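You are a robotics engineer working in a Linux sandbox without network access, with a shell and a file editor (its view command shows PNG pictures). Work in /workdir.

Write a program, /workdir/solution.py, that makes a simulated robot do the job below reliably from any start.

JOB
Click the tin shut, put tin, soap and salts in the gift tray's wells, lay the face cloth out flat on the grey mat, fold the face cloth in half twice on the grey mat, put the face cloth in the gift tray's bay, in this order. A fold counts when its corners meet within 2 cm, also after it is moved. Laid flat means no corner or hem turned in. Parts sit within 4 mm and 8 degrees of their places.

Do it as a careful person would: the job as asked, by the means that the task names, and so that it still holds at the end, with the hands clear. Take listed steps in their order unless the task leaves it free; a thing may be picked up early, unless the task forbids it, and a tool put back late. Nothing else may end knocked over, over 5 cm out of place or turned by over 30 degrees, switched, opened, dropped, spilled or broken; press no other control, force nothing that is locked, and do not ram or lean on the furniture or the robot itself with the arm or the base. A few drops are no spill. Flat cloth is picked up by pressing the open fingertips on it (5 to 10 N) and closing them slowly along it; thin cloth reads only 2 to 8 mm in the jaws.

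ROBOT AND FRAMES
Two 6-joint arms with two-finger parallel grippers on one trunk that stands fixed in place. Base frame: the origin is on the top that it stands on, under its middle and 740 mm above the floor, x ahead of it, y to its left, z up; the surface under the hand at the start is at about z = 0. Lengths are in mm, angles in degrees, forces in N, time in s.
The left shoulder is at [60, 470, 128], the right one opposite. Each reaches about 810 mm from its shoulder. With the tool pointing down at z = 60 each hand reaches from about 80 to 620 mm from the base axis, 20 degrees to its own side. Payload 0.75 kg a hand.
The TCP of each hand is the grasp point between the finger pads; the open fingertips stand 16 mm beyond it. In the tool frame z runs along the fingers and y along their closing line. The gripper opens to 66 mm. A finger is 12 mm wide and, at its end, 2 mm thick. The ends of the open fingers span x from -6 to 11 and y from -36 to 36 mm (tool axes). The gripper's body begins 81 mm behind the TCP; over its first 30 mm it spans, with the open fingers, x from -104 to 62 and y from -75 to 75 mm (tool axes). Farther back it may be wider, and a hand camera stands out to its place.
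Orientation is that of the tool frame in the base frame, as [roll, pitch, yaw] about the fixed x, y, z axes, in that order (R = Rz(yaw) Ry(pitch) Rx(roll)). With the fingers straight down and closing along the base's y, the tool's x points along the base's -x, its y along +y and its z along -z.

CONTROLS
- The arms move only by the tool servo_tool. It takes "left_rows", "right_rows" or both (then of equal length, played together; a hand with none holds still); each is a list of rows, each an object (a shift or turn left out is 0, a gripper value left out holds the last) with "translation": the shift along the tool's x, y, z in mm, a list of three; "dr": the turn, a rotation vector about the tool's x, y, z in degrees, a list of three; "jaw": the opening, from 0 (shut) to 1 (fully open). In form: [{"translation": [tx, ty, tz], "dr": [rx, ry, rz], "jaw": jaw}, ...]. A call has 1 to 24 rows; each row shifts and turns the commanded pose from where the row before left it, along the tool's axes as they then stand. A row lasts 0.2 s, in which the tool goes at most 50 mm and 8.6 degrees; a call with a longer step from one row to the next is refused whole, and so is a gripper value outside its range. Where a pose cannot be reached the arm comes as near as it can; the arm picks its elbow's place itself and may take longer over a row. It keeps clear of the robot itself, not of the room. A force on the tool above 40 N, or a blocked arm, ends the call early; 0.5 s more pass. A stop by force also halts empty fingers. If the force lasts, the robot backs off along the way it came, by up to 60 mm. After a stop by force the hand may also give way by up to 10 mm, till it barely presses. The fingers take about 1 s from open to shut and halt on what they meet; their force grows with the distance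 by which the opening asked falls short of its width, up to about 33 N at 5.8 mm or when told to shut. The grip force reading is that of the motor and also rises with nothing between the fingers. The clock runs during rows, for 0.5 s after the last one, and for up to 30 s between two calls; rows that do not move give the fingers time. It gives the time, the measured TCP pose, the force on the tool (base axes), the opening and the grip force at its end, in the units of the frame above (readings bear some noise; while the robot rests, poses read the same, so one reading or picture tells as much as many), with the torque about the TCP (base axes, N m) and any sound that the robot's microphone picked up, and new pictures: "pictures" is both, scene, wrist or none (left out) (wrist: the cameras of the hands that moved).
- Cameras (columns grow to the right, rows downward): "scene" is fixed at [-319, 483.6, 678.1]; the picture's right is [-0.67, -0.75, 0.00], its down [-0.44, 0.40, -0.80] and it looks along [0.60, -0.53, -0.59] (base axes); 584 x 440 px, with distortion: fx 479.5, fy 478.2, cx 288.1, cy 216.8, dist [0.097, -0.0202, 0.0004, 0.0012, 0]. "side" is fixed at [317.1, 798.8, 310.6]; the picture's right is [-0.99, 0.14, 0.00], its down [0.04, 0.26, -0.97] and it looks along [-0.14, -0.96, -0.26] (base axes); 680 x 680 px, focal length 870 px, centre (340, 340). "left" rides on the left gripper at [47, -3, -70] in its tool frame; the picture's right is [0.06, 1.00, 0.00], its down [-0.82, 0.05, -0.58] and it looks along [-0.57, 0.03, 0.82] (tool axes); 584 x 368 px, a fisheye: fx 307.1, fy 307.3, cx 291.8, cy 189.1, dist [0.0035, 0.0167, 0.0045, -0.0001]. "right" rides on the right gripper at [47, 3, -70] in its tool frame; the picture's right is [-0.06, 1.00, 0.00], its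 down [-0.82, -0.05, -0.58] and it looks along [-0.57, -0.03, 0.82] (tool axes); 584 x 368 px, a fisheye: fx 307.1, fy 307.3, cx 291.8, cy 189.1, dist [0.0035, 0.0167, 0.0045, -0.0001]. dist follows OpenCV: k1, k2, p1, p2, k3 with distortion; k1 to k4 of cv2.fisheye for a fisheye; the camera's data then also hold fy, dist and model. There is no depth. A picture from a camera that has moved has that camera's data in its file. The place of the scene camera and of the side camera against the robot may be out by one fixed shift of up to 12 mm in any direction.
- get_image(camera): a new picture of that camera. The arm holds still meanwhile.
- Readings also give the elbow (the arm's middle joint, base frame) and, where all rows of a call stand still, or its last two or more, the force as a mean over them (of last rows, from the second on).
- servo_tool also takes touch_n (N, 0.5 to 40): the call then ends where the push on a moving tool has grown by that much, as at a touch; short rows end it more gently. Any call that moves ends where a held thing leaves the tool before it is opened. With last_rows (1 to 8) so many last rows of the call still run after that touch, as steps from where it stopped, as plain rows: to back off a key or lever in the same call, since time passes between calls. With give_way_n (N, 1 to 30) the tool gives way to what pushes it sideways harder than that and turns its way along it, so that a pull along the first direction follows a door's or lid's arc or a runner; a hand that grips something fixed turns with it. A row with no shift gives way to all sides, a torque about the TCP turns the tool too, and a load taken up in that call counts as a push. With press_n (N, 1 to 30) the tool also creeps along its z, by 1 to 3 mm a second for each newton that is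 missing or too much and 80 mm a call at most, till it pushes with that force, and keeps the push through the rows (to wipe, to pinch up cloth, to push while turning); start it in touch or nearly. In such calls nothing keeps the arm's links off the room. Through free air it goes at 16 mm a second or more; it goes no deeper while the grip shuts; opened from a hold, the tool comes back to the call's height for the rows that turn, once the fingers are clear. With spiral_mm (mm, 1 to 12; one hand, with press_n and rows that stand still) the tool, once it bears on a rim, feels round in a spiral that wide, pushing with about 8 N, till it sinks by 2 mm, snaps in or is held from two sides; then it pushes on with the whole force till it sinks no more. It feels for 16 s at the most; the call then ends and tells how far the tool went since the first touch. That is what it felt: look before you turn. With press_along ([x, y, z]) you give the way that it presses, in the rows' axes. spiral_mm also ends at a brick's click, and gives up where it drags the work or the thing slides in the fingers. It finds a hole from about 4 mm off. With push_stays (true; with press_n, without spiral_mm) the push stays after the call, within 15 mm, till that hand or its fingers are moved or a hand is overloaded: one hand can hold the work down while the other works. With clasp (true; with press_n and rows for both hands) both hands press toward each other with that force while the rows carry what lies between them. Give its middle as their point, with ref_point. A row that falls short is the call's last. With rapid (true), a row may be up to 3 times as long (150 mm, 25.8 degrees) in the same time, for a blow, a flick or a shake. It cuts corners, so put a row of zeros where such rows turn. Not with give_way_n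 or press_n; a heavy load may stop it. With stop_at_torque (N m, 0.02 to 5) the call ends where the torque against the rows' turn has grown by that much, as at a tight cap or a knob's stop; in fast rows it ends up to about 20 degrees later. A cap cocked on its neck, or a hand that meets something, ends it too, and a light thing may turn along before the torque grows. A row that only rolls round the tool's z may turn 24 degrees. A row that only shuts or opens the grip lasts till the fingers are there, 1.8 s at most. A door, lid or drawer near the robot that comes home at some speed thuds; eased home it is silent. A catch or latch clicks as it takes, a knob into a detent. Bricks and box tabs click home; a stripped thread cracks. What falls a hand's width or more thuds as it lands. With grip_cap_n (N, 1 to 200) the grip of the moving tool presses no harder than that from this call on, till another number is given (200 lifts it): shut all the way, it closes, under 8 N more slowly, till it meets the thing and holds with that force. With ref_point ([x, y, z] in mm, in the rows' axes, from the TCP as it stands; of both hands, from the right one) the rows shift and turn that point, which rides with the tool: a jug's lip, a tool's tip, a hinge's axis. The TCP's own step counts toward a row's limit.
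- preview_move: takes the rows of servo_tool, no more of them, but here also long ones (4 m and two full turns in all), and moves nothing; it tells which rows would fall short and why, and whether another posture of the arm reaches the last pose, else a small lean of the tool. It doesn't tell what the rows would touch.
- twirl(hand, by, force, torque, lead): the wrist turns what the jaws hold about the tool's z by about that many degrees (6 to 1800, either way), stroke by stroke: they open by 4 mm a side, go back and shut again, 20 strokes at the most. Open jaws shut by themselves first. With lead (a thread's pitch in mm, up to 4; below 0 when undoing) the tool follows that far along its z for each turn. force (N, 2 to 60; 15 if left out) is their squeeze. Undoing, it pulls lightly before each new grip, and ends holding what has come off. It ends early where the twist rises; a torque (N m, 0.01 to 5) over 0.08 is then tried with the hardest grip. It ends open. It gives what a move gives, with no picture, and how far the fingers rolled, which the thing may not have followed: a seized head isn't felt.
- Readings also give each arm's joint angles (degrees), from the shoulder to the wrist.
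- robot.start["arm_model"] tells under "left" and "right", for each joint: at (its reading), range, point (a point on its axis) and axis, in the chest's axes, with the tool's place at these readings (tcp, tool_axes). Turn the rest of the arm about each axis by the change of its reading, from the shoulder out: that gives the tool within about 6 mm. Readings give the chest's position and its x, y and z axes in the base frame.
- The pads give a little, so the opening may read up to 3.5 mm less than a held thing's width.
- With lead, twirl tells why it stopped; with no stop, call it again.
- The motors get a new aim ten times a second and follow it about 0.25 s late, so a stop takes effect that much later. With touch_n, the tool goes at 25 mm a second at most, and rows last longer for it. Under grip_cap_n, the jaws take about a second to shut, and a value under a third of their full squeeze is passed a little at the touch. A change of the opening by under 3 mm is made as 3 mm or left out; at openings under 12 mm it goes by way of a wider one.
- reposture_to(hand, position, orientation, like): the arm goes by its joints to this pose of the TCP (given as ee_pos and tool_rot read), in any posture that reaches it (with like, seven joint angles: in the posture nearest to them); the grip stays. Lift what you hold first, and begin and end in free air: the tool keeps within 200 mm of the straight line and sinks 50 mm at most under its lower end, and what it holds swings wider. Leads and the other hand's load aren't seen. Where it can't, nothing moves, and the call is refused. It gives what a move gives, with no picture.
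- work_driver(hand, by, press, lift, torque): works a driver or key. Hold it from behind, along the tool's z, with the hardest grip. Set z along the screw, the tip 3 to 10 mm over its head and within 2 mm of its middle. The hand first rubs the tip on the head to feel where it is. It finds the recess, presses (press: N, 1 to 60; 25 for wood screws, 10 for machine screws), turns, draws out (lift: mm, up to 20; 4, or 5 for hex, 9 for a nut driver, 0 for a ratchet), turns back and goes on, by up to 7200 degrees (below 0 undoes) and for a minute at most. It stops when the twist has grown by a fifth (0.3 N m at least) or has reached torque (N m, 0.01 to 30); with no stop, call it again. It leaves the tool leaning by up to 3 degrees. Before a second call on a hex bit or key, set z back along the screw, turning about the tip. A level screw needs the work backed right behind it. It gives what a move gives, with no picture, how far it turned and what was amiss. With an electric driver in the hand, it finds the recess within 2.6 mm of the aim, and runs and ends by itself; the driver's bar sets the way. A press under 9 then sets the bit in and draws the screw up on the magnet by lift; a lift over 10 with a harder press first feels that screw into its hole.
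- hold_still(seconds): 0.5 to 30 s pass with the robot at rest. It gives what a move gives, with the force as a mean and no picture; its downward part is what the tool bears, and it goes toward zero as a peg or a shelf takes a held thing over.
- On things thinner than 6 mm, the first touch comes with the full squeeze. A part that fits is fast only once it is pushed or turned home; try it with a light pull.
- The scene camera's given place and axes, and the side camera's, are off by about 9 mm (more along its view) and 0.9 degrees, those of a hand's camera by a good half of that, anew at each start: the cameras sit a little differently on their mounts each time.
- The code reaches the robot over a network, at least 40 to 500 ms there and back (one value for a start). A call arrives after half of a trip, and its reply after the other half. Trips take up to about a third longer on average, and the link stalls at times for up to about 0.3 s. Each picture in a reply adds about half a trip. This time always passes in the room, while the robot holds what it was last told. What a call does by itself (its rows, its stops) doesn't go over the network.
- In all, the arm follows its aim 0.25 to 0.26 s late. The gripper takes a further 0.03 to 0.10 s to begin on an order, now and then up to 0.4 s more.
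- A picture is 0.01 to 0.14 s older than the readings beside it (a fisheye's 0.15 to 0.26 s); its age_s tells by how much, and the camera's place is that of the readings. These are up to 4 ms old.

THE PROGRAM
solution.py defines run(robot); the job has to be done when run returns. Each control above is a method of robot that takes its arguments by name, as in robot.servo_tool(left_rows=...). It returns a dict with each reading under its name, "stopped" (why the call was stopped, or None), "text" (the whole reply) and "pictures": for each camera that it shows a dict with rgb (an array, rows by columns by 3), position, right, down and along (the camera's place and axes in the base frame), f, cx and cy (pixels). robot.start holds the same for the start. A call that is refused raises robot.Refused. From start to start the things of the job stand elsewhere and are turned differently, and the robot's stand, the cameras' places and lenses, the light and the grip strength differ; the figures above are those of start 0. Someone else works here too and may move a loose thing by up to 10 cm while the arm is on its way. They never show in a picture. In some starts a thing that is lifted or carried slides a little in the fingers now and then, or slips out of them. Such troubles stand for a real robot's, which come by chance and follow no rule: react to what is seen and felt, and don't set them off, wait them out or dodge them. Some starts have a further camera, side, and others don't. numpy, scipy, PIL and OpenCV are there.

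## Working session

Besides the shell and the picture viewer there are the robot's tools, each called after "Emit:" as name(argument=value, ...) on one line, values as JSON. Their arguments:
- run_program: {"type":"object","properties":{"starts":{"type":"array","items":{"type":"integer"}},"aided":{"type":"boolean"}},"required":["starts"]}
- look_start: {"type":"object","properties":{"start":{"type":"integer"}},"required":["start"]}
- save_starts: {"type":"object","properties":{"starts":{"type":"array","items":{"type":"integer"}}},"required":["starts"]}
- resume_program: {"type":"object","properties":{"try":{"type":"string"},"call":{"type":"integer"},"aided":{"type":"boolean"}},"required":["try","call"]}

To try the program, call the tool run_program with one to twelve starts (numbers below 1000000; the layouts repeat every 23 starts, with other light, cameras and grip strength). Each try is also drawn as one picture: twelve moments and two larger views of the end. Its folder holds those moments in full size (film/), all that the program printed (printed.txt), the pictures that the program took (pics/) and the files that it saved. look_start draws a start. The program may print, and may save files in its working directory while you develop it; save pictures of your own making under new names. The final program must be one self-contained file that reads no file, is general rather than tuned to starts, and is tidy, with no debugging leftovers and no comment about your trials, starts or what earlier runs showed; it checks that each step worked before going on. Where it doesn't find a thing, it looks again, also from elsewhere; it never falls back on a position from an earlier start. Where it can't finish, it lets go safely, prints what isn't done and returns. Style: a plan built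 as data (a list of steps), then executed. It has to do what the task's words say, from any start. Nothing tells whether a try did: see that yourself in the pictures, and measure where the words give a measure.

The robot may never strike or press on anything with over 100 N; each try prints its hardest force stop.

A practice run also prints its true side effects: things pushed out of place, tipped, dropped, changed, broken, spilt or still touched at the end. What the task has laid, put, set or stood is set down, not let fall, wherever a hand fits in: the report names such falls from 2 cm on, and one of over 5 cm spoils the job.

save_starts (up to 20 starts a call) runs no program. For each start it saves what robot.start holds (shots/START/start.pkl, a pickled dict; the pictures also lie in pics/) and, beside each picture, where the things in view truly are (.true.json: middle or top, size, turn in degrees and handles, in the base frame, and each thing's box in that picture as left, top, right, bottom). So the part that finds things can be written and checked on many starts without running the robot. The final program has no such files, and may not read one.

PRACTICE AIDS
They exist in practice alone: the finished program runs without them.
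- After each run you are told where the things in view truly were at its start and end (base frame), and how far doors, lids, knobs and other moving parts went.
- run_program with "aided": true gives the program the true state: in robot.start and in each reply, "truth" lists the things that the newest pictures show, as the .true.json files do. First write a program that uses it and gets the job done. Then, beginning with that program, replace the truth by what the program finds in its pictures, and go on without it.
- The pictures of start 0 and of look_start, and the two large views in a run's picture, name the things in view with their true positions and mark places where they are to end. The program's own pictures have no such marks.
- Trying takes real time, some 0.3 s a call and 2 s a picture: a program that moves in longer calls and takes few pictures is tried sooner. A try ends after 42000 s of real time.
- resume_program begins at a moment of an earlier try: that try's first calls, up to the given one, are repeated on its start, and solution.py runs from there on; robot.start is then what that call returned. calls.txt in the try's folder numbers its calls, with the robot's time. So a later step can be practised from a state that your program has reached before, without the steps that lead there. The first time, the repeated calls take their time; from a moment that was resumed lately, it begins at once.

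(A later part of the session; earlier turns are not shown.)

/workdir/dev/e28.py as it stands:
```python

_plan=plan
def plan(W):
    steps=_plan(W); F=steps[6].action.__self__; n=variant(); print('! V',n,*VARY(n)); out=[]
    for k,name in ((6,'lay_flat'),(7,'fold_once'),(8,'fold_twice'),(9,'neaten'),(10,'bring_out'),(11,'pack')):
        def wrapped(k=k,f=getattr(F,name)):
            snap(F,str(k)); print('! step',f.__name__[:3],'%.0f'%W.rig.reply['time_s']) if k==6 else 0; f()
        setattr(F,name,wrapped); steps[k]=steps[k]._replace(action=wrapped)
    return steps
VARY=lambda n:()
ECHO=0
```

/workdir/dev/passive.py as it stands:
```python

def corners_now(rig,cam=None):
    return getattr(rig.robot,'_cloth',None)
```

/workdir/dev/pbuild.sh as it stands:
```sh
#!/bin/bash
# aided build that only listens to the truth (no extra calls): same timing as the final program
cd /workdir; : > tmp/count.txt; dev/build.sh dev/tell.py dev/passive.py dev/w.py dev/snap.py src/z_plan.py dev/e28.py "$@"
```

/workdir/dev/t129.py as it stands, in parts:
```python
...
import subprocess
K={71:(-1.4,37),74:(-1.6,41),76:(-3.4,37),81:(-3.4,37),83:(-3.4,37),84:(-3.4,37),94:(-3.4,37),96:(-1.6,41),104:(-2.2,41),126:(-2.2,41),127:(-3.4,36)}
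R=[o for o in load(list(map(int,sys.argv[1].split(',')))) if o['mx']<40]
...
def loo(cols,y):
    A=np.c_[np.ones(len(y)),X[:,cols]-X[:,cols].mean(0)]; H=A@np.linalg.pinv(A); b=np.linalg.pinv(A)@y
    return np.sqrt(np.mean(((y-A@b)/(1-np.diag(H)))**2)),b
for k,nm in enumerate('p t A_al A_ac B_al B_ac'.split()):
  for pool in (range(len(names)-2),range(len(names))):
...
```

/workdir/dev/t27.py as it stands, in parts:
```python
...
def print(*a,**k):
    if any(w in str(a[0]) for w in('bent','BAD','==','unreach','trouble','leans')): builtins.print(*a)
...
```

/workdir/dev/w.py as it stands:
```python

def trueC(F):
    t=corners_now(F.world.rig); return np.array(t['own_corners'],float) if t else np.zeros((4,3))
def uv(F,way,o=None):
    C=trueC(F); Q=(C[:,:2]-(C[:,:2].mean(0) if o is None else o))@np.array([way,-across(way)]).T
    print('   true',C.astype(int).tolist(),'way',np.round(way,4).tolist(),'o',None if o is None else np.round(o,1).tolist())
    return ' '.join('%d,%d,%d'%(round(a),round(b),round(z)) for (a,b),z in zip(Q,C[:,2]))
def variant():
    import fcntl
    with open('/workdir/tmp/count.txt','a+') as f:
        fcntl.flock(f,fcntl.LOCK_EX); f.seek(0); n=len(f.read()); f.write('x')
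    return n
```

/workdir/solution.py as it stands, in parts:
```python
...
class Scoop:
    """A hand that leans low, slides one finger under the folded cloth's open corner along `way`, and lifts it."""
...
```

```bash
cd /workdir && cat > tmp/var.py <<'E'
def VARY(n):
    if n%2: Scoop.SHUTTING_LEANS=()
    return ('flat' if n%2 else 'steep',)
E
dev/pbuild.sh tmp/var.py; tail -5 solution.py
```

```text
    except BaseException:
        traceback.print_exc(file=sys.stdout); raise
    finally:
        sys.stdout.close(); sys.stdout = real
        print('wall %.0f s' % (_time.time() - log.t0), '|', ' / '.join(l.strip() for l in open('trace.txt') if l.startswith('!'))[:int(globals().get("ECHO",1500))])
```

Emit:
run_program(starts=[789,790,791,792,793,794,795,796,797,798,799,800], aided=true)

```text
start 789: the program ran to its end; ended at 483 s after 190 calls; force stops 0; side effects: none; picture: runs/140_start789/film.png
truly, at the start (base frame, mm): scrub tin middle [304.0, 177.0, 23.0], turned -175.0 degrees; soap bar middle [198.0, 263.0, 20.0], turned 177.0 degrees; bath salt tube middle [204.0, 167.0, 37.0], turned -175.0 degrees; tin lid middle [294.0, 274.0, 12.0], turned -175.0 degrees; face cloth middle [316.0, -575.0, 21.0], its own corners [[284.0, -648.0, 5.0], [366.0, -592.0, 3.0], [358.0, -439.0, 3.0], [210.0, -613.0, 5.0]], 34% lying open; grey mat top [185.0, -210.0, 0.0], turned 90.0 degrees; gift tray's bay top [250.0, 226.0, 6.0], turned -175.0 degrees; gift tray middle [253.0, 185.0, 12.0], turned -175.0 degrees; cotton bud pot middle [675.0, -480.0, 48.0], turned -75.0 degrees; jar candle middle [665.0, -600.0, 45.0], turned -100.0 degrees
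truly, at the end (base frame, mm): scrub tin middle [328.0, 86.0, 29.0], turned -177.0 degrees; soap bar middle [254.0, 79.0, 28.0], turned -175.0 degrees; bath salt tube middle [186.0, 73.0, 37.0], turned -175.0 degrees; tin lid middle [328.0, 86.0, 44.0], turned -176.0 degrees; face cloth middle [237.0, 218.0, 18.0], its own corners [[181.0, 279.0, 31.0], [184.0, 295.0, 27.0], [179.0, 294.0, 19.0], [173.0, 289.0, 13.0]], 26% lying open; grey mat top [185.0, -210.0, 0.0], turned 90.0 degrees; gift tray's bay top [249.0, 226.0, 6.0], turned -175.0 degrees; gift tray middle [253.0, 185.0, 12.0], turned -175.0 degrees; cotton bud pot middle [675.0, -480.0, 48.0], turned -75.0 degrees
wall 716 s |

start 790: the program ran to its end; ended at 700 s after 237 calls; force stops 0; side effects: none; picture: runs/140_start790/film.png
truly, at the start (base frame, mm): scrub tin middle [213.0, 35.0, 23.0], turned 41.0 degrees; soap bar middle [349.0, 29.0, 20.0], turned 33.0 degrees; bath salt tube middle [287.0, 103.0, 37.0], turned 41.0 degrees; tin lid middle [279.0, -36.0, 12.0], turned 41.0 degrees; face cloth middle [294.0, -450.0, 21.0], its own corners [[263.0, -521.0, 5.0], [346.0, -465.0, 3.0], [330.0, -313.0, 3.0], [199.0, -499.0, 6.0]], 34% lying open; grey mat top [185.0, -160.0, 0.0], turned 90.0 degrees; gift tray's bay top [286.0, 28.0, 6.0], turned 41.0 degrees; cotton bud pot middle [675.0, -430.0, 48.0], turned -75.0 degrees
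truly, at the end (base frame, mm): scrub tin middle [141.0, 95.0, 29.0], turned 34.0 degrees; soap bar middle [200.0, 141.0, 28.0], turned 38.0 degrees; bath salt tube middle [253.0, 184.0, 37.0], turned 22.0 degrees; tin lid middle [141.0, 95.0, 44.0], turned 36.0 degrees; face cloth middle [286.0, 16.0, 18.0], its own corners [[299.0, 106.0, 28.0], [315.0, 109.0, 23.0], [307.0, 108.0, 15.0], [302.0, 101.0, 9.0]], 27% lying open; grey mat top [185.0, -160.0, 0.0], turned 90.0 degrees; gift tray's bay top [285.0, 21.0, 6.0], turned 38.0 degrees; gift tray middle [260.0, 53.0, 12.0], turned 38.0 degrees; cotton bud pot middle [675.0, -430.0, 48.0], turned -75.0 degrees
wall 918 s |

start 791: the program ran to its end; ended at 501 s after 181 calls; force stops 0; side effects: none; picture: runs/140_start791/film.png
truly, at the start (base frame, mm): scrub tin middle [299.0, 244.0, 23.0], turned -136.0 degrees; soap bar middle [163.0, 243.0, 20.0], turned -144.0 degrees; bath salt tube middle [229.0, 173.0, 37.0], turned -136.0 degrees; tin lid middle [230.0, 312.0, 12.0], turned -136.0 degrees; face cloth middle [305.0, -537.0, 21.0], its own corners [[285.0, -610.0, 7.0], [361.0, -547.0, 3.0], [327.0, -397.0, 3.0], [213.0, -598.0, 4.0]], 34% lying open; grey mat top [185.0, -210.0, 0.0], turned 90.0 degrees; gift tray's bay top [226.0, 247.0, 6.0], turned -136.0 degrees; gift tray middle [255.0, 218.0, 12.0], turned -136.0 degrees; cotton bud pot middle [675.0, -480.0, 48.0], turned -75.0 degrees; jar candle middle [665.0, -600.0, 45.0], turned -100.0 degrees
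truly, at the end (base frame, mm): scrub tin middle [378.0, 189.0, 29.0], turned -140.0 degrees; soap bar middle [325.0, 137.0, 28.0], turned -136.0 degrees; bath salt tube middle [274.0, 90.0, 37.0], turned -134.0 degrees; tin lid middle [378.0, 189.0, 44.0], turned -134.0 degrees; face cloth middle [226.0, 254.0, 19.0], its own corners [[242.0, 340.0, 29.0], [256.0, 343.0, 22.0], [256.0, 341.0, 16.0], [246.0, 345.0, 11.0]], 26% lying open; grey mat top [185.0, -210.0, 0.0], turned 90.0 degrees; gift tray's bay top [226.0, 247.0, 6.0], turned -136.0 degrees; gift tray middle [255.0, 218.0, 12.0], turned -136.0 degrees; cotton bud pot middle [675.0, -480.0, 48.0], turned -75.0 degrees
wall 727 s |

start 792: the program ran to its end; ended at 506 s after 196 calls; force stops 0; side effects: none; picture: runs/140_start792/film.png
truly, at the start (base frame, mm): scrub tin middle [221.0, 225.0, 23.0], turned -9.0 degrees; soap bar middle [304.0, 118.0, 20.0], turned -17.0 degrees; bath salt tube middle [321.0, 212.0, 37.0], turned -9.0 degrees; tin lid middle [209.0, 129.0, 12.0], turned -9.0 degrees; face cloth middle [302.0, -391.0, 21.0], its own corners [[282.0, -464.0, 8.0], [356.0, -397.0, 3.0], [315.0, -250.0, 3.0], [216.0, -455.0, 5.0]], 33% lying open; grey mat top [185.0, -110.0, 0.0], turned 90.0 degrees; gift tray's bay top [263.0, 165.0, 6.0], turned -9.0 degrees; gift tray middle [269.0, 206.0, 12.0], turned -9.0 degrees; cotton bud pot middle [675.0, -380.0, 48.0], turned -75.0 degrees
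truly, at the end (base frame, mm): scrub tin middle [218.0, 321.0, 29.0], turned -11.0 degrees; soap bar middle [291.0, 311.0, 28.0], turned -8.0 degrees; bath salt tube middle [359.0, 300.0, 37.0], turned -10.0 degrees; tin lid middle [218.0, 321.0, 44.0], turned -9.0 degrees; face cloth middle [257.0, 167.0, 18.0], its own corners [[212.0, 238.0, 31.0], [214.0, 252.0, 22.0], [211.0, 251.0, 16.0], [200.0, 247.0, 12.0]], 26% lying open; grey mat top [185.0, -110.0, 0.0], turned 90.0 degrees; gift tray's bay top [263.0, 165.0, 6.0], turned -8.0 degrees; gift tray middle [269.0, 206.0, 12.0], turned -8.0 degrees; cotton bud pot middle [675.0, -380.0, 48.0], turned -75.0 degrees
wall 750 s |

start 793: the program ran to its end; ended at 507 s after 185 calls; force stops 0; side effects: none; picture: runs/140_start793/film.png
truly, at the start (base frame, mm): scrub tin middle [231.0, 211.0, 23.0], turned -39.0 degrees; soap bar middle [249.0, 76.0, 20.0], turned -47.0 degrees; bath salt tube middle [311.0, 150.0, 37.0], turned -39.0 degrees; tin lid middle [172.0, 134.0, 12.0], turned -39.0 degrees; face cloth middle [285.0, -480.0, 23.0], its own corners [[284.0, -554.0, 6.0], [335.0, -471.0, 3.0], [251.0, -342.0, 3.0], [225.0, -564.0, 4.0]], 31% lying open; grey mat top [185.0, -210.0, 0.0], turned 90.0 degrees; gift tray's bay top [237.0, 138.0, 6.0], turned -39.0 degrees; gift tray middle [263.0, 170.0, 12.0], turned -39.0 degrees
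truly, at the end (base frame, mm): scrub tin middle [276.0, 294.0, 29.0], turned -42.0 degrees; soap bar middle [335.0, 250.0, 28.0], turned -39.0 degrees; bath salt tube middle [388.0, 205.0, 37.0], turned -38.0 degrees; tin lid middle [276.0, 294.0, 44.0], turned -39.0 degrees; face cloth middle [227.0, 141.0, 18.0], its own corners [[213.0, 224.0, 29.0], [221.0, 235.0, 23.0], [223.0, 237.0, 17.0], [215.0, 238.0, 13.0]], 27% lying open; grey mat top [185.0, -210.0, 0.0], turned 90.0 degrees; gift tray's bay top [237.0, 138.0, 6.0], turned -39.0 degrees; gift tray middle [263.0, 170.0, 12.0], turned -39.0 degrees
wall 727 s |

start 794: the program ran to its end; ended at 526 s after 190 calls; force stops 0; side effects: none; picture: runs/140_start794/film.png
truly, at the start (base frame, mm): scrub tin middle [222.0, 262.0, 23.0], turned -76.0 degrees; soap bar middle [156.0, 144.0, 20.0], turned -84.0 degrees; bath salt tube middle [249.0, 166.0, 37.0], turned -76.0 degrees; tin lid middle [129.0, 236.0, 12.0], turned -76.0 degrees; face cloth middle [309.0, -542.0, 23.0], its own corners [[299.0, -617.0, 5.0], [358.0, -537.0, 3.0], [291.0, -402.0, 3.0], [230.0, -619.0, 4.0]], 32% lying open; grey mat top [185.0, -210.0, 0.0], turned 90.0 degrees; gift tray's bay top [183.0, 201.0, 6.0], turned -76.0 degrees; gift tray middle [223.0, 211.0, 12.0], turned -76.0 degrees
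truly, at the end (base frame, mm): scrub tin middle [310.0, 304.0, 29.0], turned -80.0 degrees; soap bar middle [326.0, 231.0, 28.0], turned -75.0 degrees; bath salt tube middle [344.0, 164.0, 37.0], turned -75.0 degrees; tin lid middle [310.0, 304.0, 44.0], turned -78.0 degrees; face cloth middle [185.0, 185.0, 20.0], its own corners [[112.0, 237.0, 22.0], [105.0, 248.0, 11.0], [109.0, 233.0, 9.0], [119.0, 220.0, 9.0]], 27% lying open; grey mat top [185.0, -210.0, 0.0], turned 90.0 degrees; gift tray's bay top [183.0, 201.0, 6.0], turned -75.0 degrees; gift tray middle [223.0, 211.0, 12.0], turned -75.0 degrees; cotton bud pot middle [675.0, -480.0, 48.0], turned -75.0 degrees
wall 760 s |

start 795: the program ran to its end; ended at 496 s after 199 calls; force stops 1, the hardest at 40 N; side effects: none; picture: runs/140_start795/film.png
truly, at the start (base frame, mm): scrub tin middle [195.0, 181.0, 23.0], turned 40.0 degrees; soap bar middle [330.0, 170.0, 20.0], turned 32.0 degrees; bath salt tube middle [271.0, 246.0, 37.0], turned 40.0 degrees; tin lid middle [258.0, 107.0, 12.0], turned 40.0 degrees; face cloth middle [306.0, -482.0, 23.0], its own corners [[293.0, -555.0, 7.0], [358.0, -481.0, 3.0], [296.0, -343.0, 3.0], [228.0, -554.0, 4.0]], 32% lying open; grey mat top [185.0, -210.0, 0.0], turned 90.0 degrees; gift tray's bay top [267.0, 171.0, 6.0], turned 40.0 degrees; gift tray middle [241.0, 203.0, 12.0], turned 40.0 degrees; cotton bud pot middle [675.0, -480.0, 48.0], turned -75.0 degrees
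truly, at the end (base frame, mm): scrub tin middle [122.0, 242.0, 29.0], turned 37.0 degrees; soap bar middle [180.0, 289.0, 28.0], turned 39.0 degrees; bath salt tube middle [232.0, 334.0, 37.0], turned 38.0 degrees; tin lid middle [122.0, 242.0, 44.0], turned 39.0 degrees; face cloth middle [261.0, 153.0, 18.0], its own corners [[180.0, 163.0, 31.0], [168.0, 170.0, 22.0], [170.0, 171.0, 16.0], [163.0, 158.0, 11.0]], 26% lying open; grey mat top [185.0, -210.0, 0.0], turned 90.0 degrees; gift tray's bay top [267.0, 171.0, 6.0], turned 40.0 degrees; gift tray middle [241.0, 203.0, 12.0], turned 40.0 degrees; cotton bud pot middle [675.0, -480.0, 48.0], turned -75.0 degrees
wall 716 s |

start 796: the program ran to its end; ended at 648 s after 230 calls; force stops 0; side effects: none; picture: runs/140_start796/film.png
truly, at the start (base frame, mm): scrub tin middle [348.0, 163.0, 23.0], turned 146.0 degrees; soap bar middle [318.0, 296.0, 20.0], turned 138.0 degrees; bath salt tube middle [264.0, 217.0, 37.0], turned 146.0 degrees; tin lid middle [400.0, 245.0, 12.0], turned 146.0 degrees; face cloth middle [316.0, -392.0, 22.0], its own corners [[303.0, -464.0, 8.0], [368.0, -389.0, 3.0], [295.0, -251.0, 3.0], [242.0, -471.0, 4.0]], 33% lying open; grey mat top [185.0, -110.0, 0.0], turned 90.0 degrees; gift tray's bay top [336.0, 235.0, 6.0], turned 146.0 degrees; gift tray middle [313.0, 201.0, 12.0], turned 146.0 degrees
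truly, at the end (base frame, mm): scrub tin middle [310.0, 76.0, 29.0], turned 144.0 degrees; soap bar middle [247.0, 121.0, 28.0], turned 146.0 degrees; bath salt tube middle [190.0, 158.0, 37.0], turned 152.0 degrees; tin lid middle [310.0, 76.0, 44.0], turned 147.0 degrees; face cloth middle [332.0, 224.0, 19.0], its own corners [[315.0, 297.0, 26.0], [326.0, 321.0, 16.0], [333.0, 318.0, 11.0], [312.0, 303.0, 9.0]], 27% lying open; grey mat top [185.0, -110.0, 0.0], turned 90.0 degrees; gift tray's bay top [336.0, 236.0, 6.0], turned 146.0 degrees; gift tray middle [313.0, 202.0, 12.0], turned 146.0 degrees; cotton bud pot middle [675.0, -380.0, 48.0], turned -75.0 degrees; jar candle middle [665.0, -500.0, 45.0], turned -100.0 degrees
wall 879 s |

start 797: the program ran to its end; ended at 525 s after 210 calls; force stops 0; side effects: none; picture: runs/140_start797/film.png
truly, at the start (base frame, mm): scrub tin middle [225.0, 52.0, 23.0], turned 45.0 degrees; soap bar middle [361.0, 55.0, 20.0], turned 37.0 degrees; bath salt tube middle [295.0, 124.0, 37.0], turned 45.0 degrees; tin lid middle [295.0, -15.0, 12.0], turned 45.0 degrees; face cloth middle [323.0, -411.0, 21.0], its own corners [[309.0, -487.0, 7.0], [379.0, -418.0, 3.0], [335.0, -269.0, 3.0], [246.0, -479.0, 4.0]], 34% lying open; grey mat top [185.0, -110.0, 0.0], turned 90.0 degrees; gift tray's bay top [298.0, 50.0, 6.0], turned 45.0 degrees; gift tray middle [269.0, 79.0, 12.0], turned 45.0 degrees; cotton bud pot middle [675.0, -380.0, 48.0], turned -75.0 degrees; jar candle middle [665.0, -500.0, 45.0], turned -100.0 degrees
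truly, at the end (base frame, mm): scrub tin middle [154.0, 115.0, 29.0], turned 36.0 degrees; soap bar middle [212.0, 164.0, 28.0], turned 42.0 degrees; bath salt tube middle [262.0, 210.0, 37.0], turned 49.0 degrees; tin lid middle [154.0, 115.0, 44.0], turned 38.0 degrees; face cloth middle [301.0, 46.0, 18.0], its own corners [[324.0, 131.0, 30.0], [326.0, 140.0, 22.0], [336.0, 133.0, 17.0], [324.0, 131.0, 11.0]], 27% lying open; grey mat top [185.0, -110.0, 0.0], turned 90.0 degrees; gift tray's bay top [302.0, 49.0, 6.0], turned 42.0 degrees; gift tray middle [275.0, 80.0, 12.0], turned 42.0 degrees; cotton bud pot middle [675.0, -380.0, 48.0], turned -75.0 degrees; jar candle middle [665.0, -500.0, 45.0], turned -100.0 degrees
wall 775 s |

start 798: the program ran to its end; ended at 592 s after 226 calls; force stops 1, the hardest at 40 N; side effects: none; picture: runs/140_start798/film.png
truly, at the start (base frame, mm): scrub tin middle [281.0, 268.0, 23.0], turned -102.0 degrees; soap bar middle [169.0, 190.0, 20.0], turned -110.0 degrees; bath salt tube middle [263.0, 169.0, 37.0], turned -102.0 degrees; tin lid middle [185.0, 285.0, 12.0], turned -102.0 degrees; face cloth middle [328.0, -442.0, 23.0], its own corners [[316.0, -513.0, 3.0], [379.0, -440.0, 3.0], [316.0, -302.0, 3.0], [243.0, -512.0, 4.0]], 32% lying open; grey mat top [185.0, -110.0, 0.0], turned 90.0 degrees; gift tray's bay top [219.0, 229.0, 6.0], turned -102.0 degrees; gift tray middle [259.0, 221.0, 12.0], turned -102.0 degrees; cotton bud pot middle [675.0, -380.0, 48.0], turned -75.0 degrees
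truly, at the end (base frame, mm): scrub tin middle [377.0, 266.0, 29.0], turned -103.0 degrees; soap bar middle [361.0, 194.0, 28.0], turned -101.0 degrees; bath salt tube middle [347.0, 126.0, 37.0], turned -101.0 degrees; tin lid middle [377.0, 266.0, 44.0], turned -101.0 degrees; face cloth middle [211.0, 235.0, 18.0], its own corners [[170.0, 309.0, 29.0], [180.0, 324.0, 25.0], [175.0, 324.0, 16.0], [168.0, 317.0, 10.0]], 26% lying open; grey mat top [185.0, -110.0, 0.0], turned 90.0 degrees; gift tray's bay top [219.0, 229.0, 6.0], turned -102.0 degrees; gift tray middle [259.0, 221.0, 12.0], turned -102.0 degrees; cotton bud pot middle [675.0, -380.0, 48.0], turned -75.0 degrees
wall 812 s |

start 799: the program ran to its end; ended at 632 s after 214 calls; force stops 0; side effects: none; picture: runs/140_start799/film.png
truly, at the start (base frame, mm): scrub tin middle [308.0, 34.0, 23.0], turned 135.0 degrees; soap bar middle [305.0, 170.0, 20.0], turned 127.0 degrees; bath salt tube middle [236.0, 104.0, 37.0], turned 135.0 degrees; tin lid middle [375.0, 104.0, 12.0], turned 135.0 degrees; face cloth middle [287.0, -554.0, 23.0], its own corners [[284.0, -629.0, 5.0], [332.0, -543.0, 3.0], [251.0, -418.0, 3.0], [219.0, -635.0, 4.0]], 31% lying open; grey mat top [185.0, -210.0, 0.0], turned 90.0 degrees; gift tray's bay top [310.0, 107.0, 6.0], turned 135.0 degrees; gift tray middle [281.0, 78.0, 12.0], turned 135.0 degrees; cotton bud pot middle [675.0, -480.0, 48.0], turned -75.0 degrees; jar candle middle [665.0, -600.0, 45.0], turned -100.0 degrees
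truly, at the end (base frame, mm): scrub tin middle [262.0, -43.0, 29.0], turned 132.0 degrees; soap bar middle [208.0, 11.0, 28.0], turned 136.0 degrees; bath salt tube middle [158.0, 58.0, 37.0], turned 139.0 degrees; tin lid middle [262.0, -43.0, 44.0], turned 134.0 degrees; face cloth middle [304.0, 110.0, 18.0], its own corners [[328.0, 197.0, 28.0], [338.0, 201.0, 20.0], [340.0, 191.0, 15.0], [327.0, 201.0, 12.0]], 27% lying open; grey mat top [185.0, -210.0, 0.0], turned 90.0 degrees; gift tray's bay top [316.0, 110.0, 6.0], turned 136.0 degrees; gift tray middle [287.0, 80.0, 12.0], turned 136.0 degrees
wall 844 s |

start 800: the program ran to its end; ended at 485 s after 190 calls; force stops 0; side effects: none; picture: runs/140_start800/film.png
truly, at the start (base frame, mm): scrub tin middle [299.0, 141.0, 23.0], turned 91.0 degrees; soap bar middle [391.0, 241.0, 20.0], turned 83.0 degrees; bath salt tube middle [295.0, 241.0, 37.0], turned 91.0 degrees; tin lid middle [396.0, 145.0, 12.0], turned 91.0 degrees; face cloth middle [273.0, -495.0, 21.0], its own corners [[248.0, -567.0, 7.0], [328.0, -507.0, 3.0], [301.0, -355.0, 3.0], [182.0, -551.0, 6.0]], 34% lying open; grey mat top [185.0, -160.0, 0.0], turned 90.0 degrees; gift tray's bay top [351.0, 192.0, 6.0], turned 91.0 degrees; gift tray middle [310.0, 191.0, 12.0], turned 91.0 degrees
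truly, at the end (base frame, mm): scrub tin middle [206.0, 122.0, 29.0], turned 88.0 degrees; soap bar middle [204.0, 195.0, 28.0], turned 91.0 degrees; bath salt tube middle [202.0, 265.0, 37.0], turned 91.0 degrees; tin lid middle [206.0, 122.0, 44.0], turned 92.0 degrees; face cloth middle [344.0, 189.0, 18.0], its own corners [[287.0, 257.0, 29.0], [291.0, 271.0, 20.0], [301.0, 268.0, 15.0], [288.0, 262.0, 12.0]], 26% lying open; grey mat top [185.0, -160.0, 0.0], turned 90.0 degrees; gift tray's bay top [351.0, 192.0, 6.0], turned 91.0 degrees; gift tray middle [310.0, 191.0, 12.0], turned 91.0 degrees; cotton bud pot middle [675.0, -430.0, 48.0], turned -75.0 degrees
wall 746 s |
```

```bash
cd /workdir; T=stroked,bay python3 dev/t48.py 140; for d in runs/140*; do echo $d $(grep -h "under\|took.*LOSS" $d/trace.txt | cut -c1-200); done; grep -h -B3 -A2 -i "force stop\|stopped" runs/140_start795/trace.txt runs/140_start798/trace.txt | cut -c1-200 | head -30
```

```text
start variant         | fold1 R(s,x) L(s,x) | max c0-c1 | c2-c3 | mov-lie  z0 || bay max ...
789 flat            |  9   7   3 -10 || 16: -16   2 |  5   8 | -2   4 z23 || 15: -15   2 |  4   8 | -2   3 z23 || 16: -15  -4 |  5   6 | -5   6 z31
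790 steep           |  6   3   3  -6 || 15: -13   0 |  4   4 |  6   2 z21 || 15: -14  -3 |  2   4 |  6   2 z22 || 16: -14  -9 |  8  -2 |  4  -0 z28
791 steep           | 10   7   6 -13 || 16: -12   0 |  7  12 | -6  -2 z22 || 16: -12   0 |  6  12 | -5  -2 z22 || 14: -12  -8 |  4  10 | -2   0 z29
792 flat            | 11  11   4 -11 || 12: -10   6 |  6  10 |  0   4 z25 || 12: -11   3 |  6  10 | -0   2 z26 || 15: -14   0 |  5  10 | -4   8 z31
793 flat            | 11   8   2  -9 || 13: -10   4 |  3   7 | -2   6 z22 || 10: -10   0 |  4   8 | -2   4 z23 || 16: -14   0 |  4   7 | -8   4 z29
794 flat            |  6   6   3  -6 || 20: -13   3 |  4   5 | 10   3 z21 || 20: -12   1 |  4   6 | 12   2 z21 || 31: -13   3 | 15  -6 | 17  -0 z22
795 flat            | 10  10   2 -12 || 16: -11   9 |  5  11 | -1   5 z23 || 12: -10   4 |  3  11 | -2   4 z25 || 18: -13   5 |  5  13 | -3   7 z31 could not put the face cloth in the bay: the face cloth was not caught in all its layers
796 flat            | 15  11   8 -18 || 27: -25   9 |  9  16 |-11   6 z22 || 28: -27  -1 |  5  19 |-11   1 z21 || 28: -26   5 | 24   8 | -2  -0 z26
797 steep           | 10  11   7 -12 || 13:  -5   9 |  8  11 | -4  -1 z25 || 13:  -4  10 |  8  10 | -4  -2 z25 || 13:  -8   6 | 10   8 | -2  -6 z30
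798 steep           |  7   3   3  -8 || 19: -19   0 |  5   6 | -3   6 z22 || 18: -18  -1 |  4   8 | -3   6 z23 || 18: -16  -8 |  8   6 | -4   4 z29 could not put the face cloth in the bay: the face cloth was not caught in all its layers
799 steep           | 12   4   7 -16 || 17: -11   0 |  8  15 | -0   2 z23 || 17: -11   0 |  8  15 | -0   2 z23 || 16: -10  -5 |  2  16 |  2  -2 z28
800 steep           | 10   7   5 -11 || 17: -15   3 |  7  10 | -5  -2 z23 || 17: -15   1 |  5  10 | -5  -4 z23 || 18: -14  -5 |  5  13 | -0  -5 z29
runs/140_start789 ! under -0.9 55.0 [ -6. -14.] [[19.0, 7.0, 10.0, 8.0], [-4.0, 5.0, 4.0, -5.0]] ! took 8.7 [39. 47. 38. 29.] LOSS [-1. -1. 2. 9.]
runs/140_start790 ! under -0.6 35 [-2. -5.] [[12.0, 3.0, 11.0, 11.0], [-11.0, 1.0, -7.0, -12.0]] ! took 9.0 [46. 50. 36. 22.] LOSS [ 0. -1. 0. 8.]
runs/140_start791 ! under -0.9 35 [-3. -7.] [[15.0, 5.0, 9.0, 6.0], [-7.0, -0.0, 7.0, -6.0]] ! took 8.6 [42. 47. 27. 29.] LOSS [-3. -4. 6. 3.]
runs/140_start792 ! under -1.0 55.0 [-2. -9.] [[13.0, 2.0, 6.0, 4.0], [-1.0, 3.0, 5.0, -6.0]] ! took 8.6 [46. 52. 41. 41.] LOSS [-2. -1. 2. 0.]
runs/140_start793 ! under -1.0 55.0 [ -5. -12.] [[9.0, -1.0, 1.0, -2.0], [-3.0, 2.0, 2.0, -5.0]] ! took 8.7 [51. 58. 50. 45.] LOSS [-0. -1. 1. 5.]
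runs/140_start794 ! under -0.1 55.0 [-1. -8.] [[8.0, -4.0, 10.0, 10.0], [-6.0, 1.0, -8.0, -13.0]] ! took 7.7 [43. 49. 27. 8.] LOSS [-3. -1. 4. 19.]
runs/140_start795 ! took 49.3 [ 1. 7. -1. 0.] LOSS [-2. 2. 0. 1.] ! under -0.6 55.0 [-4. -9.] [[12.0, -1.0, 4.0, -1.0], [1.0, 5.0, 6.0, -4.0]] ! took 9.2 [48. 57. 45. 44.] LOSS [-1. -2. 2. 5.]
runs/140_start796 ! under 0.6 55.0 [ 0. -5.] [[28.0, 6.0, 10.0, 5.0], [-7.0, 8.0, 15.0, -4.0]] ! took 8.5 [18. 37. 25. 7.] LOSS [-1. -1. 3. 22.]
runs/140_start797 ! under -0.4 35 [-2. -5.] [[10.0, -1.0, 2.0, 1.0], [2.0, -2.0, 10.0, -3.0]] ! took 8.8 [42. 49. 34. 27.] LOSS [-1. -2. 3. 6.]
runs/140_start798 ! took 49.4 [-3. 6. -2. -2.] LOSS [ 1. -0. -1. -4.] ! under -0.3 35 [-2. -5.] [[14.0, 2.0, 4.0, 1.0], [-6.0, 6.0, 2.0, -6.0]] ! took 9.2 [46. 54. 43. 34.] LOSS [-0. -2. 2. 7.]
runs/140_start799 ! under -1.1 35 [2. 4.] [[9.0, 2.0, 7.0, 3.0], [-2.0, 5.0, 9.0, -7.0]] ! took 8.6 [45. 46. 32. 32.] LOSS [-1. -2. 3. 0.]
runs/140_start800 ! under 0.4 35 [-1. -4.] [[11.0, -1.0, 4.0, 2.0], [-8.0, 1.0, 8.0, -3.0]] ! took 8.7 [47. 52. 29. 31.] LOSS [-5. -4. 8. 3.]
#165 t404.0 w533 L [ 204.  -119.8   43.8] F[-0. -1.  3.] g50.0/0  
#166 t404.7 w533 L [ 199.7 -120.7   36. ] F[ 0. -1.  2.] g50.0/0  
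#167 t406.3 w535 L [ 199.  -121.4   34.3] F[-2.  4.  8.] g49.5/0  
#168 t407.5 w537 L [ 200.7 -132.7   33.8] F[ 0. -8.  1.] g49.3/0  stops so far: 1, the hardest at 40 N | stopped in row 4 (left hand): the force on the tool passed its limit at 40 N (the readings are 
!  took 49.3 [ 1.  7. -1.  0.] LOSS [-2.  2.  0.  1.]
#169 t408.9 w538 L [ 200.7 -132.7   33.8] F[-0. -9. -0.] g49.5/0  stops so far: 1, the hardest at 40 N
--
#185 t476.7 w637 L [ 177.3 -109.4   44.1] F[-0. -1.  2.] g49.7/0  
#186 t477.7 w638 L [ 178.3 -109.5   35.4] F[-2. -2.  3.] g49.7/0  
#187 t479.6 w639 L [ 178.  -110.2   34.5] F[-2.  5.  7.] g49.1/0  
#188 t480.9 w641 L [ 181.1 -119.9   34.4] F[ 0. -7.  0.] g49.4/0  stops so far: 1, the hardest at 40 N | stopped in row 3 (left hand): the force on the tool passed its limit at 40 N (the readings are 
!  took 49.4 [-3.  6. -2. -2.] LOSS [ 1. -0. -1. -4.]
#189 t482.4 w642 L [ 181.  -119.6   34.4] F[ 1. -7. -1.] g49.1/0  stops so far: 1, the hardest at 40 N
```

```bash
cd /workdir && cat > dev/t131.py <<'E'
import sys; sys.argv=['', '71,74,76,81,83,84,94,96,104,126,127,140']
s=open('/workdir/dev/t129.py').read().replace("127:(-3.4,36)}","127:(-3.4,36),140:(-3.0,38.5)}")
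exec(s.split('for k,nm in')[0])
c=lambda n:X[:,names.index(n)]
p=V[:,0]+0.5*(c('flap')-38.5); t=V[:,1]-(c('aside')+3); S=c('S'); M=mx(np.c_[p,t,V[:,2:]])
b=loo([0,1,2,3,4],S)[1]; E=b[0]+(X[:,:5]-X[:,:5].mean(0))@b[1:]; E2=9.8+0.7*(c('misfit')-5.6)+0.4*(c('near')-283)
dn=np.array([o['D'][1,0]-o['D'][2:,0].mean() for o in R]); d0=np.array([o['D'][0,0]-o['D'][2:,0].mean() for o in R])
for nm,x,ed in (('S',S,(0,5.5,7.5,9.5,11.5,13.5,30)),('est',E2,(0,6.5,8,9.5,11,12.5,30)),('dn',dn,(-80,-45,-35,-25,-15,0)),('lack',c('lack'),(0,40,45,48,51,70)),('gap',c('gap'),(0,7,8,9,10,20)),('oy',c('oy'),(-9,1.5,2.5,3.5,4.5,20))):
    print(nm)
    for a,b in zip(ed,ed[1:]):
        k=(x>a)&(x<=b); print('  %5.1f..%5.1f n%3d p %5.1f±%.1f t %5.1f±%.1f A %5.1f±%.1f %5.1f±%.1f B %4.1f %4.1f  fail %d'%(a,b,k.sum(),p[k].mean(),p[k].std(),t[k].mean(),t[k].std(),V[k,2].mean(),V[k,2].std(),V[k,3].mean(),V[k,3].std(),V[k,4].mean(),V[k,5].mean(),(M[k]>20.4).sum()))
print((M<=20.4).mean())
for i in np.flatnonzero(M>20.4): print(R[i]['run'],R[i]['start'],f(np.r_[M[i],p[i],t[i],V[i,2:]]),'S',S[i],'est %.0f'%E2[i],'lack',c('lack')[i],'gap',c('gap')[i],'dn',d0[i],dn[i],'sq',R[i]['square'])
E
python3 dev/t131.py
```

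```text
140
{'misfit': np.float64(5.6), 'near': np.float64(283.0), 'far': np.float64(284.8), 'wl': np.float64(139.9), 'wr': np.float64(138.8), 'lack': np.float64(47.8), 'gap': np.float64(8.4), 'draw': np.float64(12.2), 'et': np.float64(6.4), 'ox': np.float64(1.4), 'oy': np.float64(3.0), 'oz': np.float64(5.0), 'c1x': np.float64(-2.9), 'c1y': np.float64(-2.0), 'c2x': np.float64(-5.0), 'c2y': np.float64(-9.2), 'flap': np.float64(38.4), 'aside': np.float64(-2.7), 'S': np.float64(9.7), 'SL': np.float64(6.1)}
S
    0.0..  5.5 n  7 p   0.0±6.5 t   2.0±1.6 A -16.3±2.3   2.0±2.1 B  2.3  3.6  fail 2
    5.5..  7.5 n 25 p   1.6±5.4 t   3.4±3.5 A -14.7±2.1   2.3±4.9 B  4.0  5.3  fail 2
    7.5..  9.5 n 26 p  -2.8±2.7 t   2.7±3.6 A -12.8±3.5   4.8±2.5 B  6.1  8.7  fail 2
    9.5.. 11.5 n 48 p  -4.8±2.7 t   2.5±4.3 A -11.5±4.1   6.4±4.4 B  6.7  8.7  fail 6
   11.5.. 13.5 n 23 p  -4.7±3.7 t   2.6±4.8 A -10.7±3.5   7.7±4.9 B  7.6  9.6  fail 3
   13.5.. 30.0 n 11 p  -3.1±2.9 t   3.3±4.1 A -10.2±5.4   9.2±4.8 B  8.9 13.0  fail 3
est
    0.0..  6.5 n 11 p   2.1±7.2 t   2.0±3.6 A -14.4±2.7   4.4±6.6 B  3.1  4.6  fail 3
    6.5..  8.0 n 24 p  -1.5±4.6 t   3.1±3.1 A -14.2±3.9   3.8±4.4 B  4.5  5.9  fail 2
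    8.0..  9.5 n 23 p  -2.4±4.1 t   2.4±3.3 A -12.7±2.9   5.0±4.7 B  5.6  7.2  fail 1
    9.5.. 11.0 n 44 p  -3.8±3.2 t   3.4±4.1 A -11.4±3.8   6.9±4.0 B  6.9  9.0  fail 6
   11.0.. 12.5 n 23 p  -4.7±3.6 t   1.1±4.0 A -11.6±3.9   4.6±3.7 B  7.2  9.9  fail 2
   12.5.. 30.0 n 15 p  -4.2±2.9 t   4.1±5.4 A -10.9±5.4   8.0±5.5 B  8.6 11.9  fail 4
dn
  -80.0..-45.0 n 18 p   2.8±6.2 t   3.1±3.9 A -14.1±1.9   1.9±2.2 B  3.7  5.3  fail 3
  -45.0..-35.0 n 24 p  -1.7±3.9 t   4.9±4.6 A -16.1±3.1   4.0±5.2 B  5.0  6.3  fail 5
  -35.0..-25.0 n 15 p  -3.4±3.1 t   4.3±3.8 A -12.9±5.0   5.9±4.6 B  6.5  9.1  fail 2
  -25.0..-15.0 n 45 p  -4.2±2.8 t   1.1±2.9 A -10.9±2.8   6.1±4.1 B  7.2  9.6  fail 4
  -15.0..  0.0 n 38 p  -4.6±3.4 t   2.5±4.1 A -10.5±4.0   7.7±4.9 B  6.9  9.1  fail 4
lack
    0.0.. 40.0 n 13 p  -4.7±2.7 t   7.9±4.6 A -15.2±4.3   7.7±4.6 B  7.8 10.0  fail 7
   40.0.. 45.0 n 13 p  -5.4±4.8 t   3.0±5.9 A  -9.3±5.5  12.0±7.2 B  8.3  8.1  fail 5
   45.0.. 48.0 n 30 p  -4.7±2.7 t   0.8±2.9 A -11.3±4.1   6.9±4.2 B  7.1  9.3  fail 2
   48.0.. 51.0 n 57 p  -1.8±4.3 t   2.4±3.3 A -12.6±3.2   4.3±3.4 B  5.5  8.1  fail 3
   51.0.. 70.0 n 27 p  -1.1±5.3 t   3.0±2.8 A -13.0±2.9   2.7±2.1 B  4.9  6.9  fail 1
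gap
    0.0..  7.0 n 15 p  -4.9±3.9 t   3.0±4.5 A -13.2±4.7   6.5±5.2 B  7.0  9.3  fail 4
    7.0..  8.0 n 39 p  -1.9±5.3 t   2.4±3.4 A -11.8±3.9   5.8±5.2 B  5.8  7.7  fail 4
    8.0..  9.0 n 46 p  -2.6±3.2 t   2.3±3.4 A -11.5±3.0   5.1±4.0 B  6.2  8.6  fail 1
    9.0.. 10.0 n 23 p  -4.4±4.6 t   2.7±5.2 A -11.5±4.4   7.1±5.5 B  6.9  8.5  fail 5
   10.0.. 20.0 n 17 p  -2.3±4.6 t   4.7±4.0 A -16.0±3.2   3.6±3.0 B  5.5  7.8  fail 4
oy
   -9.0..  1.5 n 18 p  -5.1±4.1 t   3.3±5.1 A -10.8±3.9   8.9±5.1 B  7.1  8.4  fail 4
    1.5..  2.5 n 38 p  -4.5±4.0 t   1.6±4.2 A -11.9±4.2   6.2±4.5 B  6.8  8.9  fail 7
    2.5..  3.5 n 33 p  -2.3±4.7 t   2.4±4.0 A -11.7±3.9   4.8±3.4 B  6.6  8.6  fail 1
    3.5..  4.5 n 28 p  -2.6±2.9 t   3.1±2.4 A -13.3±4.3   4.9±3.9 B  5.6  8.2  fail 3
    4.5.. 20.0 n 23 p   0.2±4.7 t   4.2±3.9 A -13.9±2.6   4.0±6.1 B  4.7  6.9  fail 3
0.8714285714285714
74 368  23  -7   7 -22   7   5  12 S 8.0 est 10 lack 45.1 gap 10.9 dn -50.0 -35.0 sq [143.  140.  147.  134.    4.1]
74 380  24 -10  -5  -3  24   8  -2 S 11.0 est 8 lack 40.2 gap 7.8 dn -50.5 -10.5 sq [140.  151.  146.  143.   10.4]
76 407  22  -5   3 -21   5   2   3 S 3.0 est 6 lack 49.1 gap 7.5 dn -55.0 -39.0 sq [137.  136.  154.  142.    3.3]
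76 413  21  -6   9 -19   7   7   7 S 11.0 est 10 lack 37.6 gap 10.6 dn -47.5 -42.5 sq [144.  140.  144.  136.    5.7]
81 429  22  -7   2 -22   2   7  12 S 11.0 est 12 lack 50.6 gap 9.1 dn -56.0 -9.0 sq [138.  136.  148.  138.    3.3]
81 451  22  -2  11 -12   9   9  11 S 14.0 est 13 lack 37.2 gap 8.3 dn -36.5 -11.5 sq [141. 141. 146. 135.   6.]
81 459  26  -6   4 -13  22   8   4 S 6.0 est 6 lack 46.3 gap 10.0 dn -35.0 -22.0 sq [141. 146. 146. 141.   5.]
83 502  31  -6  17 -21  17   9   5 S 13.0 est 14 lack 41.2 gap 9.2 dn -48.0 -39.0 sq [150.  135.  149.  136.    9.7]
84 527  24  -7  10 -19  12   6   7 S 10.0 est 8 lack 39.2 gap 6.7 dn -44.5 -30.5 sq [146. 136. 145. 140.   7.]
84 550  22  -1   7  -6  21  10  10 S 15.0 est 13 lack 40.7 gap 7.6 dn -43.0 -13.0 sq [142.  139.  145.  136.    4.3]
94 527  21 -13  -2  -6  14  10   9 S 13.0 est 12 lack 43.6 gap 7.5 dn -45.5 -17.5 sq [140.  141.  146.  138.   10.1]
94 601  21 -13  -2  -7  14   8  10 S 12.0 est 10 lack 40.6 gap 6.5 dn -46.0 -21.0 sq [139.  141.  147.  140.    9.7]
94 703  21  -0  10 -12  10   9  12 S 11.0 est 10 lack 39.5 gap 6.0 dn -30.5 -15.5 sq [143.  136.  147.  137.    4.9]
96 626  22  -5  14 -16   7  10   7 S 9.0 est 11 lack 35.1 gap 10.1 dn -65.0 -46.0 sq [145.  150.  142.  134.   13.7]
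104 727  23  12  -6 -15  -1   5   3 S 6.0 est 6 lack 50.3 gap 10.4 dn -63.0 -56.0 sq [141.  140.  151.  141.    3.3]
127 781  31  -3  16 -15  20   8   8 S 11.0 est 10 lack 38.0 gap 9.3 dn -40.0 -35.0 sq [145.  135.  146.  138.    7.6]
127 782  21  13   1 -13   1   2   2 S 3.0 est 7 lack 52.1 gap 9.8 dn -56.0 -47.0 sq [141.  136.  154.  142.    1.8]
140 796  28 -11   6 -25   9   9  16 S 15.0 est 14 lack 39.6 gap 6.1 dn -49.0 -26.0 sq [140.  140.  139.  137.    4.4]
```

```bash
cd /workdir && grep -n -A45 "lined\|strip \[" runs/140_start796/trace.txt | sed -n '/plan/,/apex/p' | cut -c1-220 | tail -32; sed -n '/def call/,/def play/p' src/b_rig.py; sed -n '/def stay/,$p' src/b_rig.py
```

```text
289-!  plan 10 [(0, 45, 20)] -288,17,3 -273,7,14 -1,19,15 -10,1,5
290-#161 t461.0 w520 R [ 211.6 -241.9  208.8] F[2. 5. 4.] g60.5/0  
291-#162 t465.1 w523 R [ 190.9 -301.3   76. ] F[-0.  1.  2.] g60.5/0  
292-#163 t466.7 w525 R [ 190.4 -301.    59.7] F[ 0. -0.  4.] g60.5/0 ['right'] 
293-!  corner [-2.7 -1.9]
294-!  retilt [-4]
295-#164 t468.1 w526 R [ 187.3 -303.1   38.7] F[-1.  1.  2.] g60.5/0  
296-#165 t469.1 w527 R [ 186.6 -303.7   29. ] F[-0.  1.  4.] g60.5/0  
297-#166 t473.1 w545 R [ 189.4 -301.8   18.8] F[-0. -0. 10.] g6.1/23  
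298-   true [[162, -297, 6], [155, -300, 39], [197, -50, 15], [178, -56, 5]] way [0.205, 0.9788] o [189.1, -25.3]
299-!  took [6.1] [array([3., 2., 5.])] -272,29,6 -276,23,39 -23,13,15 -32,-5,5
300-#167 t474.7 w556 R [ 185.4 -312.6   31.9] F[ 3.  6. -4.] g5.5/20  
301-   true [[157, -312, 13], [152, -303, 54], [194, -60, 15], [174, -66, 5]] way [0.205, 0.9788] o [181.9, -59.5]
302-!  taut [array([ 181.1, -312.8,   17.1])] -252,27,13 -244,21,54 2,12,15 -8,-6,5
303-#168 t477.9 w574 R [ 205.6 -212.   120. ] F[-3. -6. -2.] g5.5/20 ['right'] 
304-!  corner [-4.5 -1.7]
305-   true [[177, -213, 103], [181, -188, 135], [193, -62, 15], [173, -68, 5]] way [0.205, 0.9788] o [177.4, -61.3]
306-!  apex ['39.6'] -149,31,103 -123,29,135 2,15,15 -8,-3,5
    def call(self, name, **arguments):
        self.reply = getattr(self.robot, name)(**arguments)
        for arm in (self.left, self.right):
            arm.update(self.reply)
        self.snaps += any("snap" in line or "click" in line
                          for line in self.reply["text"].splitlines() if line.startswith("heard"))
        return self.reply

    def move(self, paths, speed=160.0, rest=1, jaw=None, **options):
        """Play `paths` (arm: list of poses, of equal length) together; True if not stopped."""
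        tracks = {arm: [] for arm in paths}
        last = {arm: arm.goal for arm in paths}
        for poses in zip(*paths.values()):
            steps = [pose - last[arm] for arm, pose in zip(paths, poses)]
            count = max(1, *(math.ceil(max(norm(step[:3]) / (0.2 * speed), norm(step[3:]) / 7.0) - 1e-6)
                             for step in steps))
            for arm, step in zip(paths, steps):
                tracks[arm] += [last[arm] + step * (k + 1) / count for k in range(count)]
                last[arm] = tracks[arm][-1]
        return self.play({arm: track + track[-1:] * rest for arm, track in tracks.items()}, jaw, **options)

    def go(self, arm, *poses, **options):
        return self.move({arm: poses}, **options)

    def lower(self, arm, pose, heights, **options):
        """Come down on a pose by steps; each step mends what the joints' friction left of the last."""
        return all(self.go(arm, shifted(pose, up=height), speed=60, **options) for height in heights)

    def unlock(self, arm, pose):
        """Bring an arm whose elbow is nearly straight to a pose by its joints; rows would stall there."""
        if arm.joints[2] < arm.limits[2, 0] + 12:
            tool, like = tool_frame(pose), np.zeros(7)
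            like[JOINTS] = arm.posture(pose)[0]
            self.call("reposture_to", hand=arm.side, position=tool[:3, 3].tolist(), like=like.tolist(),
                      orientation=Rotation.from_matrix(tool[:3, :3]).as_euler("xyz", degrees=True).tolist())
            arm.goal, arm.aimed = arm.pose(), arm.joints

    def stay(self, arms, count=1, jaw=None, **options):
        """Rows that stand still: to work the jaws, to press, or for a picture."""
        return self.play({arm: [None] * count for arm in arms}, jaw, **options)

    def play(self, tracks, jaw=None, pictures=None, **options):
    def stay(self, arms, count=1, jaw=None, **options):
        """Rows that stand still: to work the jaws, to press, or for a picture."""
        return self.play({arm: [None] * count for arm in arms}, jaw, **options)

    def play(self, tracks, jaw=None, pictures=None, **options):
        length = len(next(iter(tracks.values())))
        for first in range(0, length, 24):
            arguments = dict(options)
            if pictures and first + 24 >= length:
                arguments["pictures"] = pictures
            for arm, track in tracks.items():
                gaps = jaw.get(arm) if isinstance(jaw, dict) else jaw
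                gaps = list(gaps) if np.ndim(gaps) else [gaps]
                gaps = (gaps + gaps[-1:] * length)[first:first + 24]
                arguments[arm.side + "_rows"] = self.rows(arm, track[first:first + 24], gaps)
            reply = self.call("servo_tool", **arguments)
            stopped = reply["stopped"] or ("out of reach" in reply["text"]
                                           and any(norm((arm.pose() - arm.goal)[:3]) > 15 for arm in tracks))
            if stopped or "press_n" in options:
                for arm in tracks:
                    arm.goal = arm.pose()
            if stopped:
                return False
        return True

    @staticmethod
    def rows(arm, track, gaps):
        """Rows that take the arm through true poses (None stands still), leading each joint by its lag."""
        joints, _ = arm.solve(arm.read, arm.joints)
        joints = joints - 0.4 * np.clip(joints - arm.aimed, -0.2, 0.2)
        rows, command = [], arm.tool(joints + arm.drift * JOINT_LAG)
        for pose, gap in zip(track, gaps):
            shift = spin = np.zeros(3)
            if pose is not None:
                wanted = arm.solve(tool_frame(pose), joints + arm.offsets)[0] - arm.offsets
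                arm.drift = np.clip(arm.drift + (wanted - joints) / 0.12, -1, 1)
                joints, arm.aimed, arm.goal = wanted, wanted, pose
                step = inverse(command) @ arm.tool(joints + arm.drift * JOINT_LAG)
                shift, spin = (part * min(1.0, most / (norm(part) + 1e-9))
                               for part, most in ((step[:3, 3], 49.5), (turn_of(step[:3, :3]), 8.5)))
                command = command @ nudge(np.r_[shift, spin])
            rows.append({"translation": shift.tolist(), "dr": spin.tolist()})
            if gap is not None:
                rows[-1]["jaw"] = float(np.clip(gap / FULL_GAP, 0, 1))
        return rows
```

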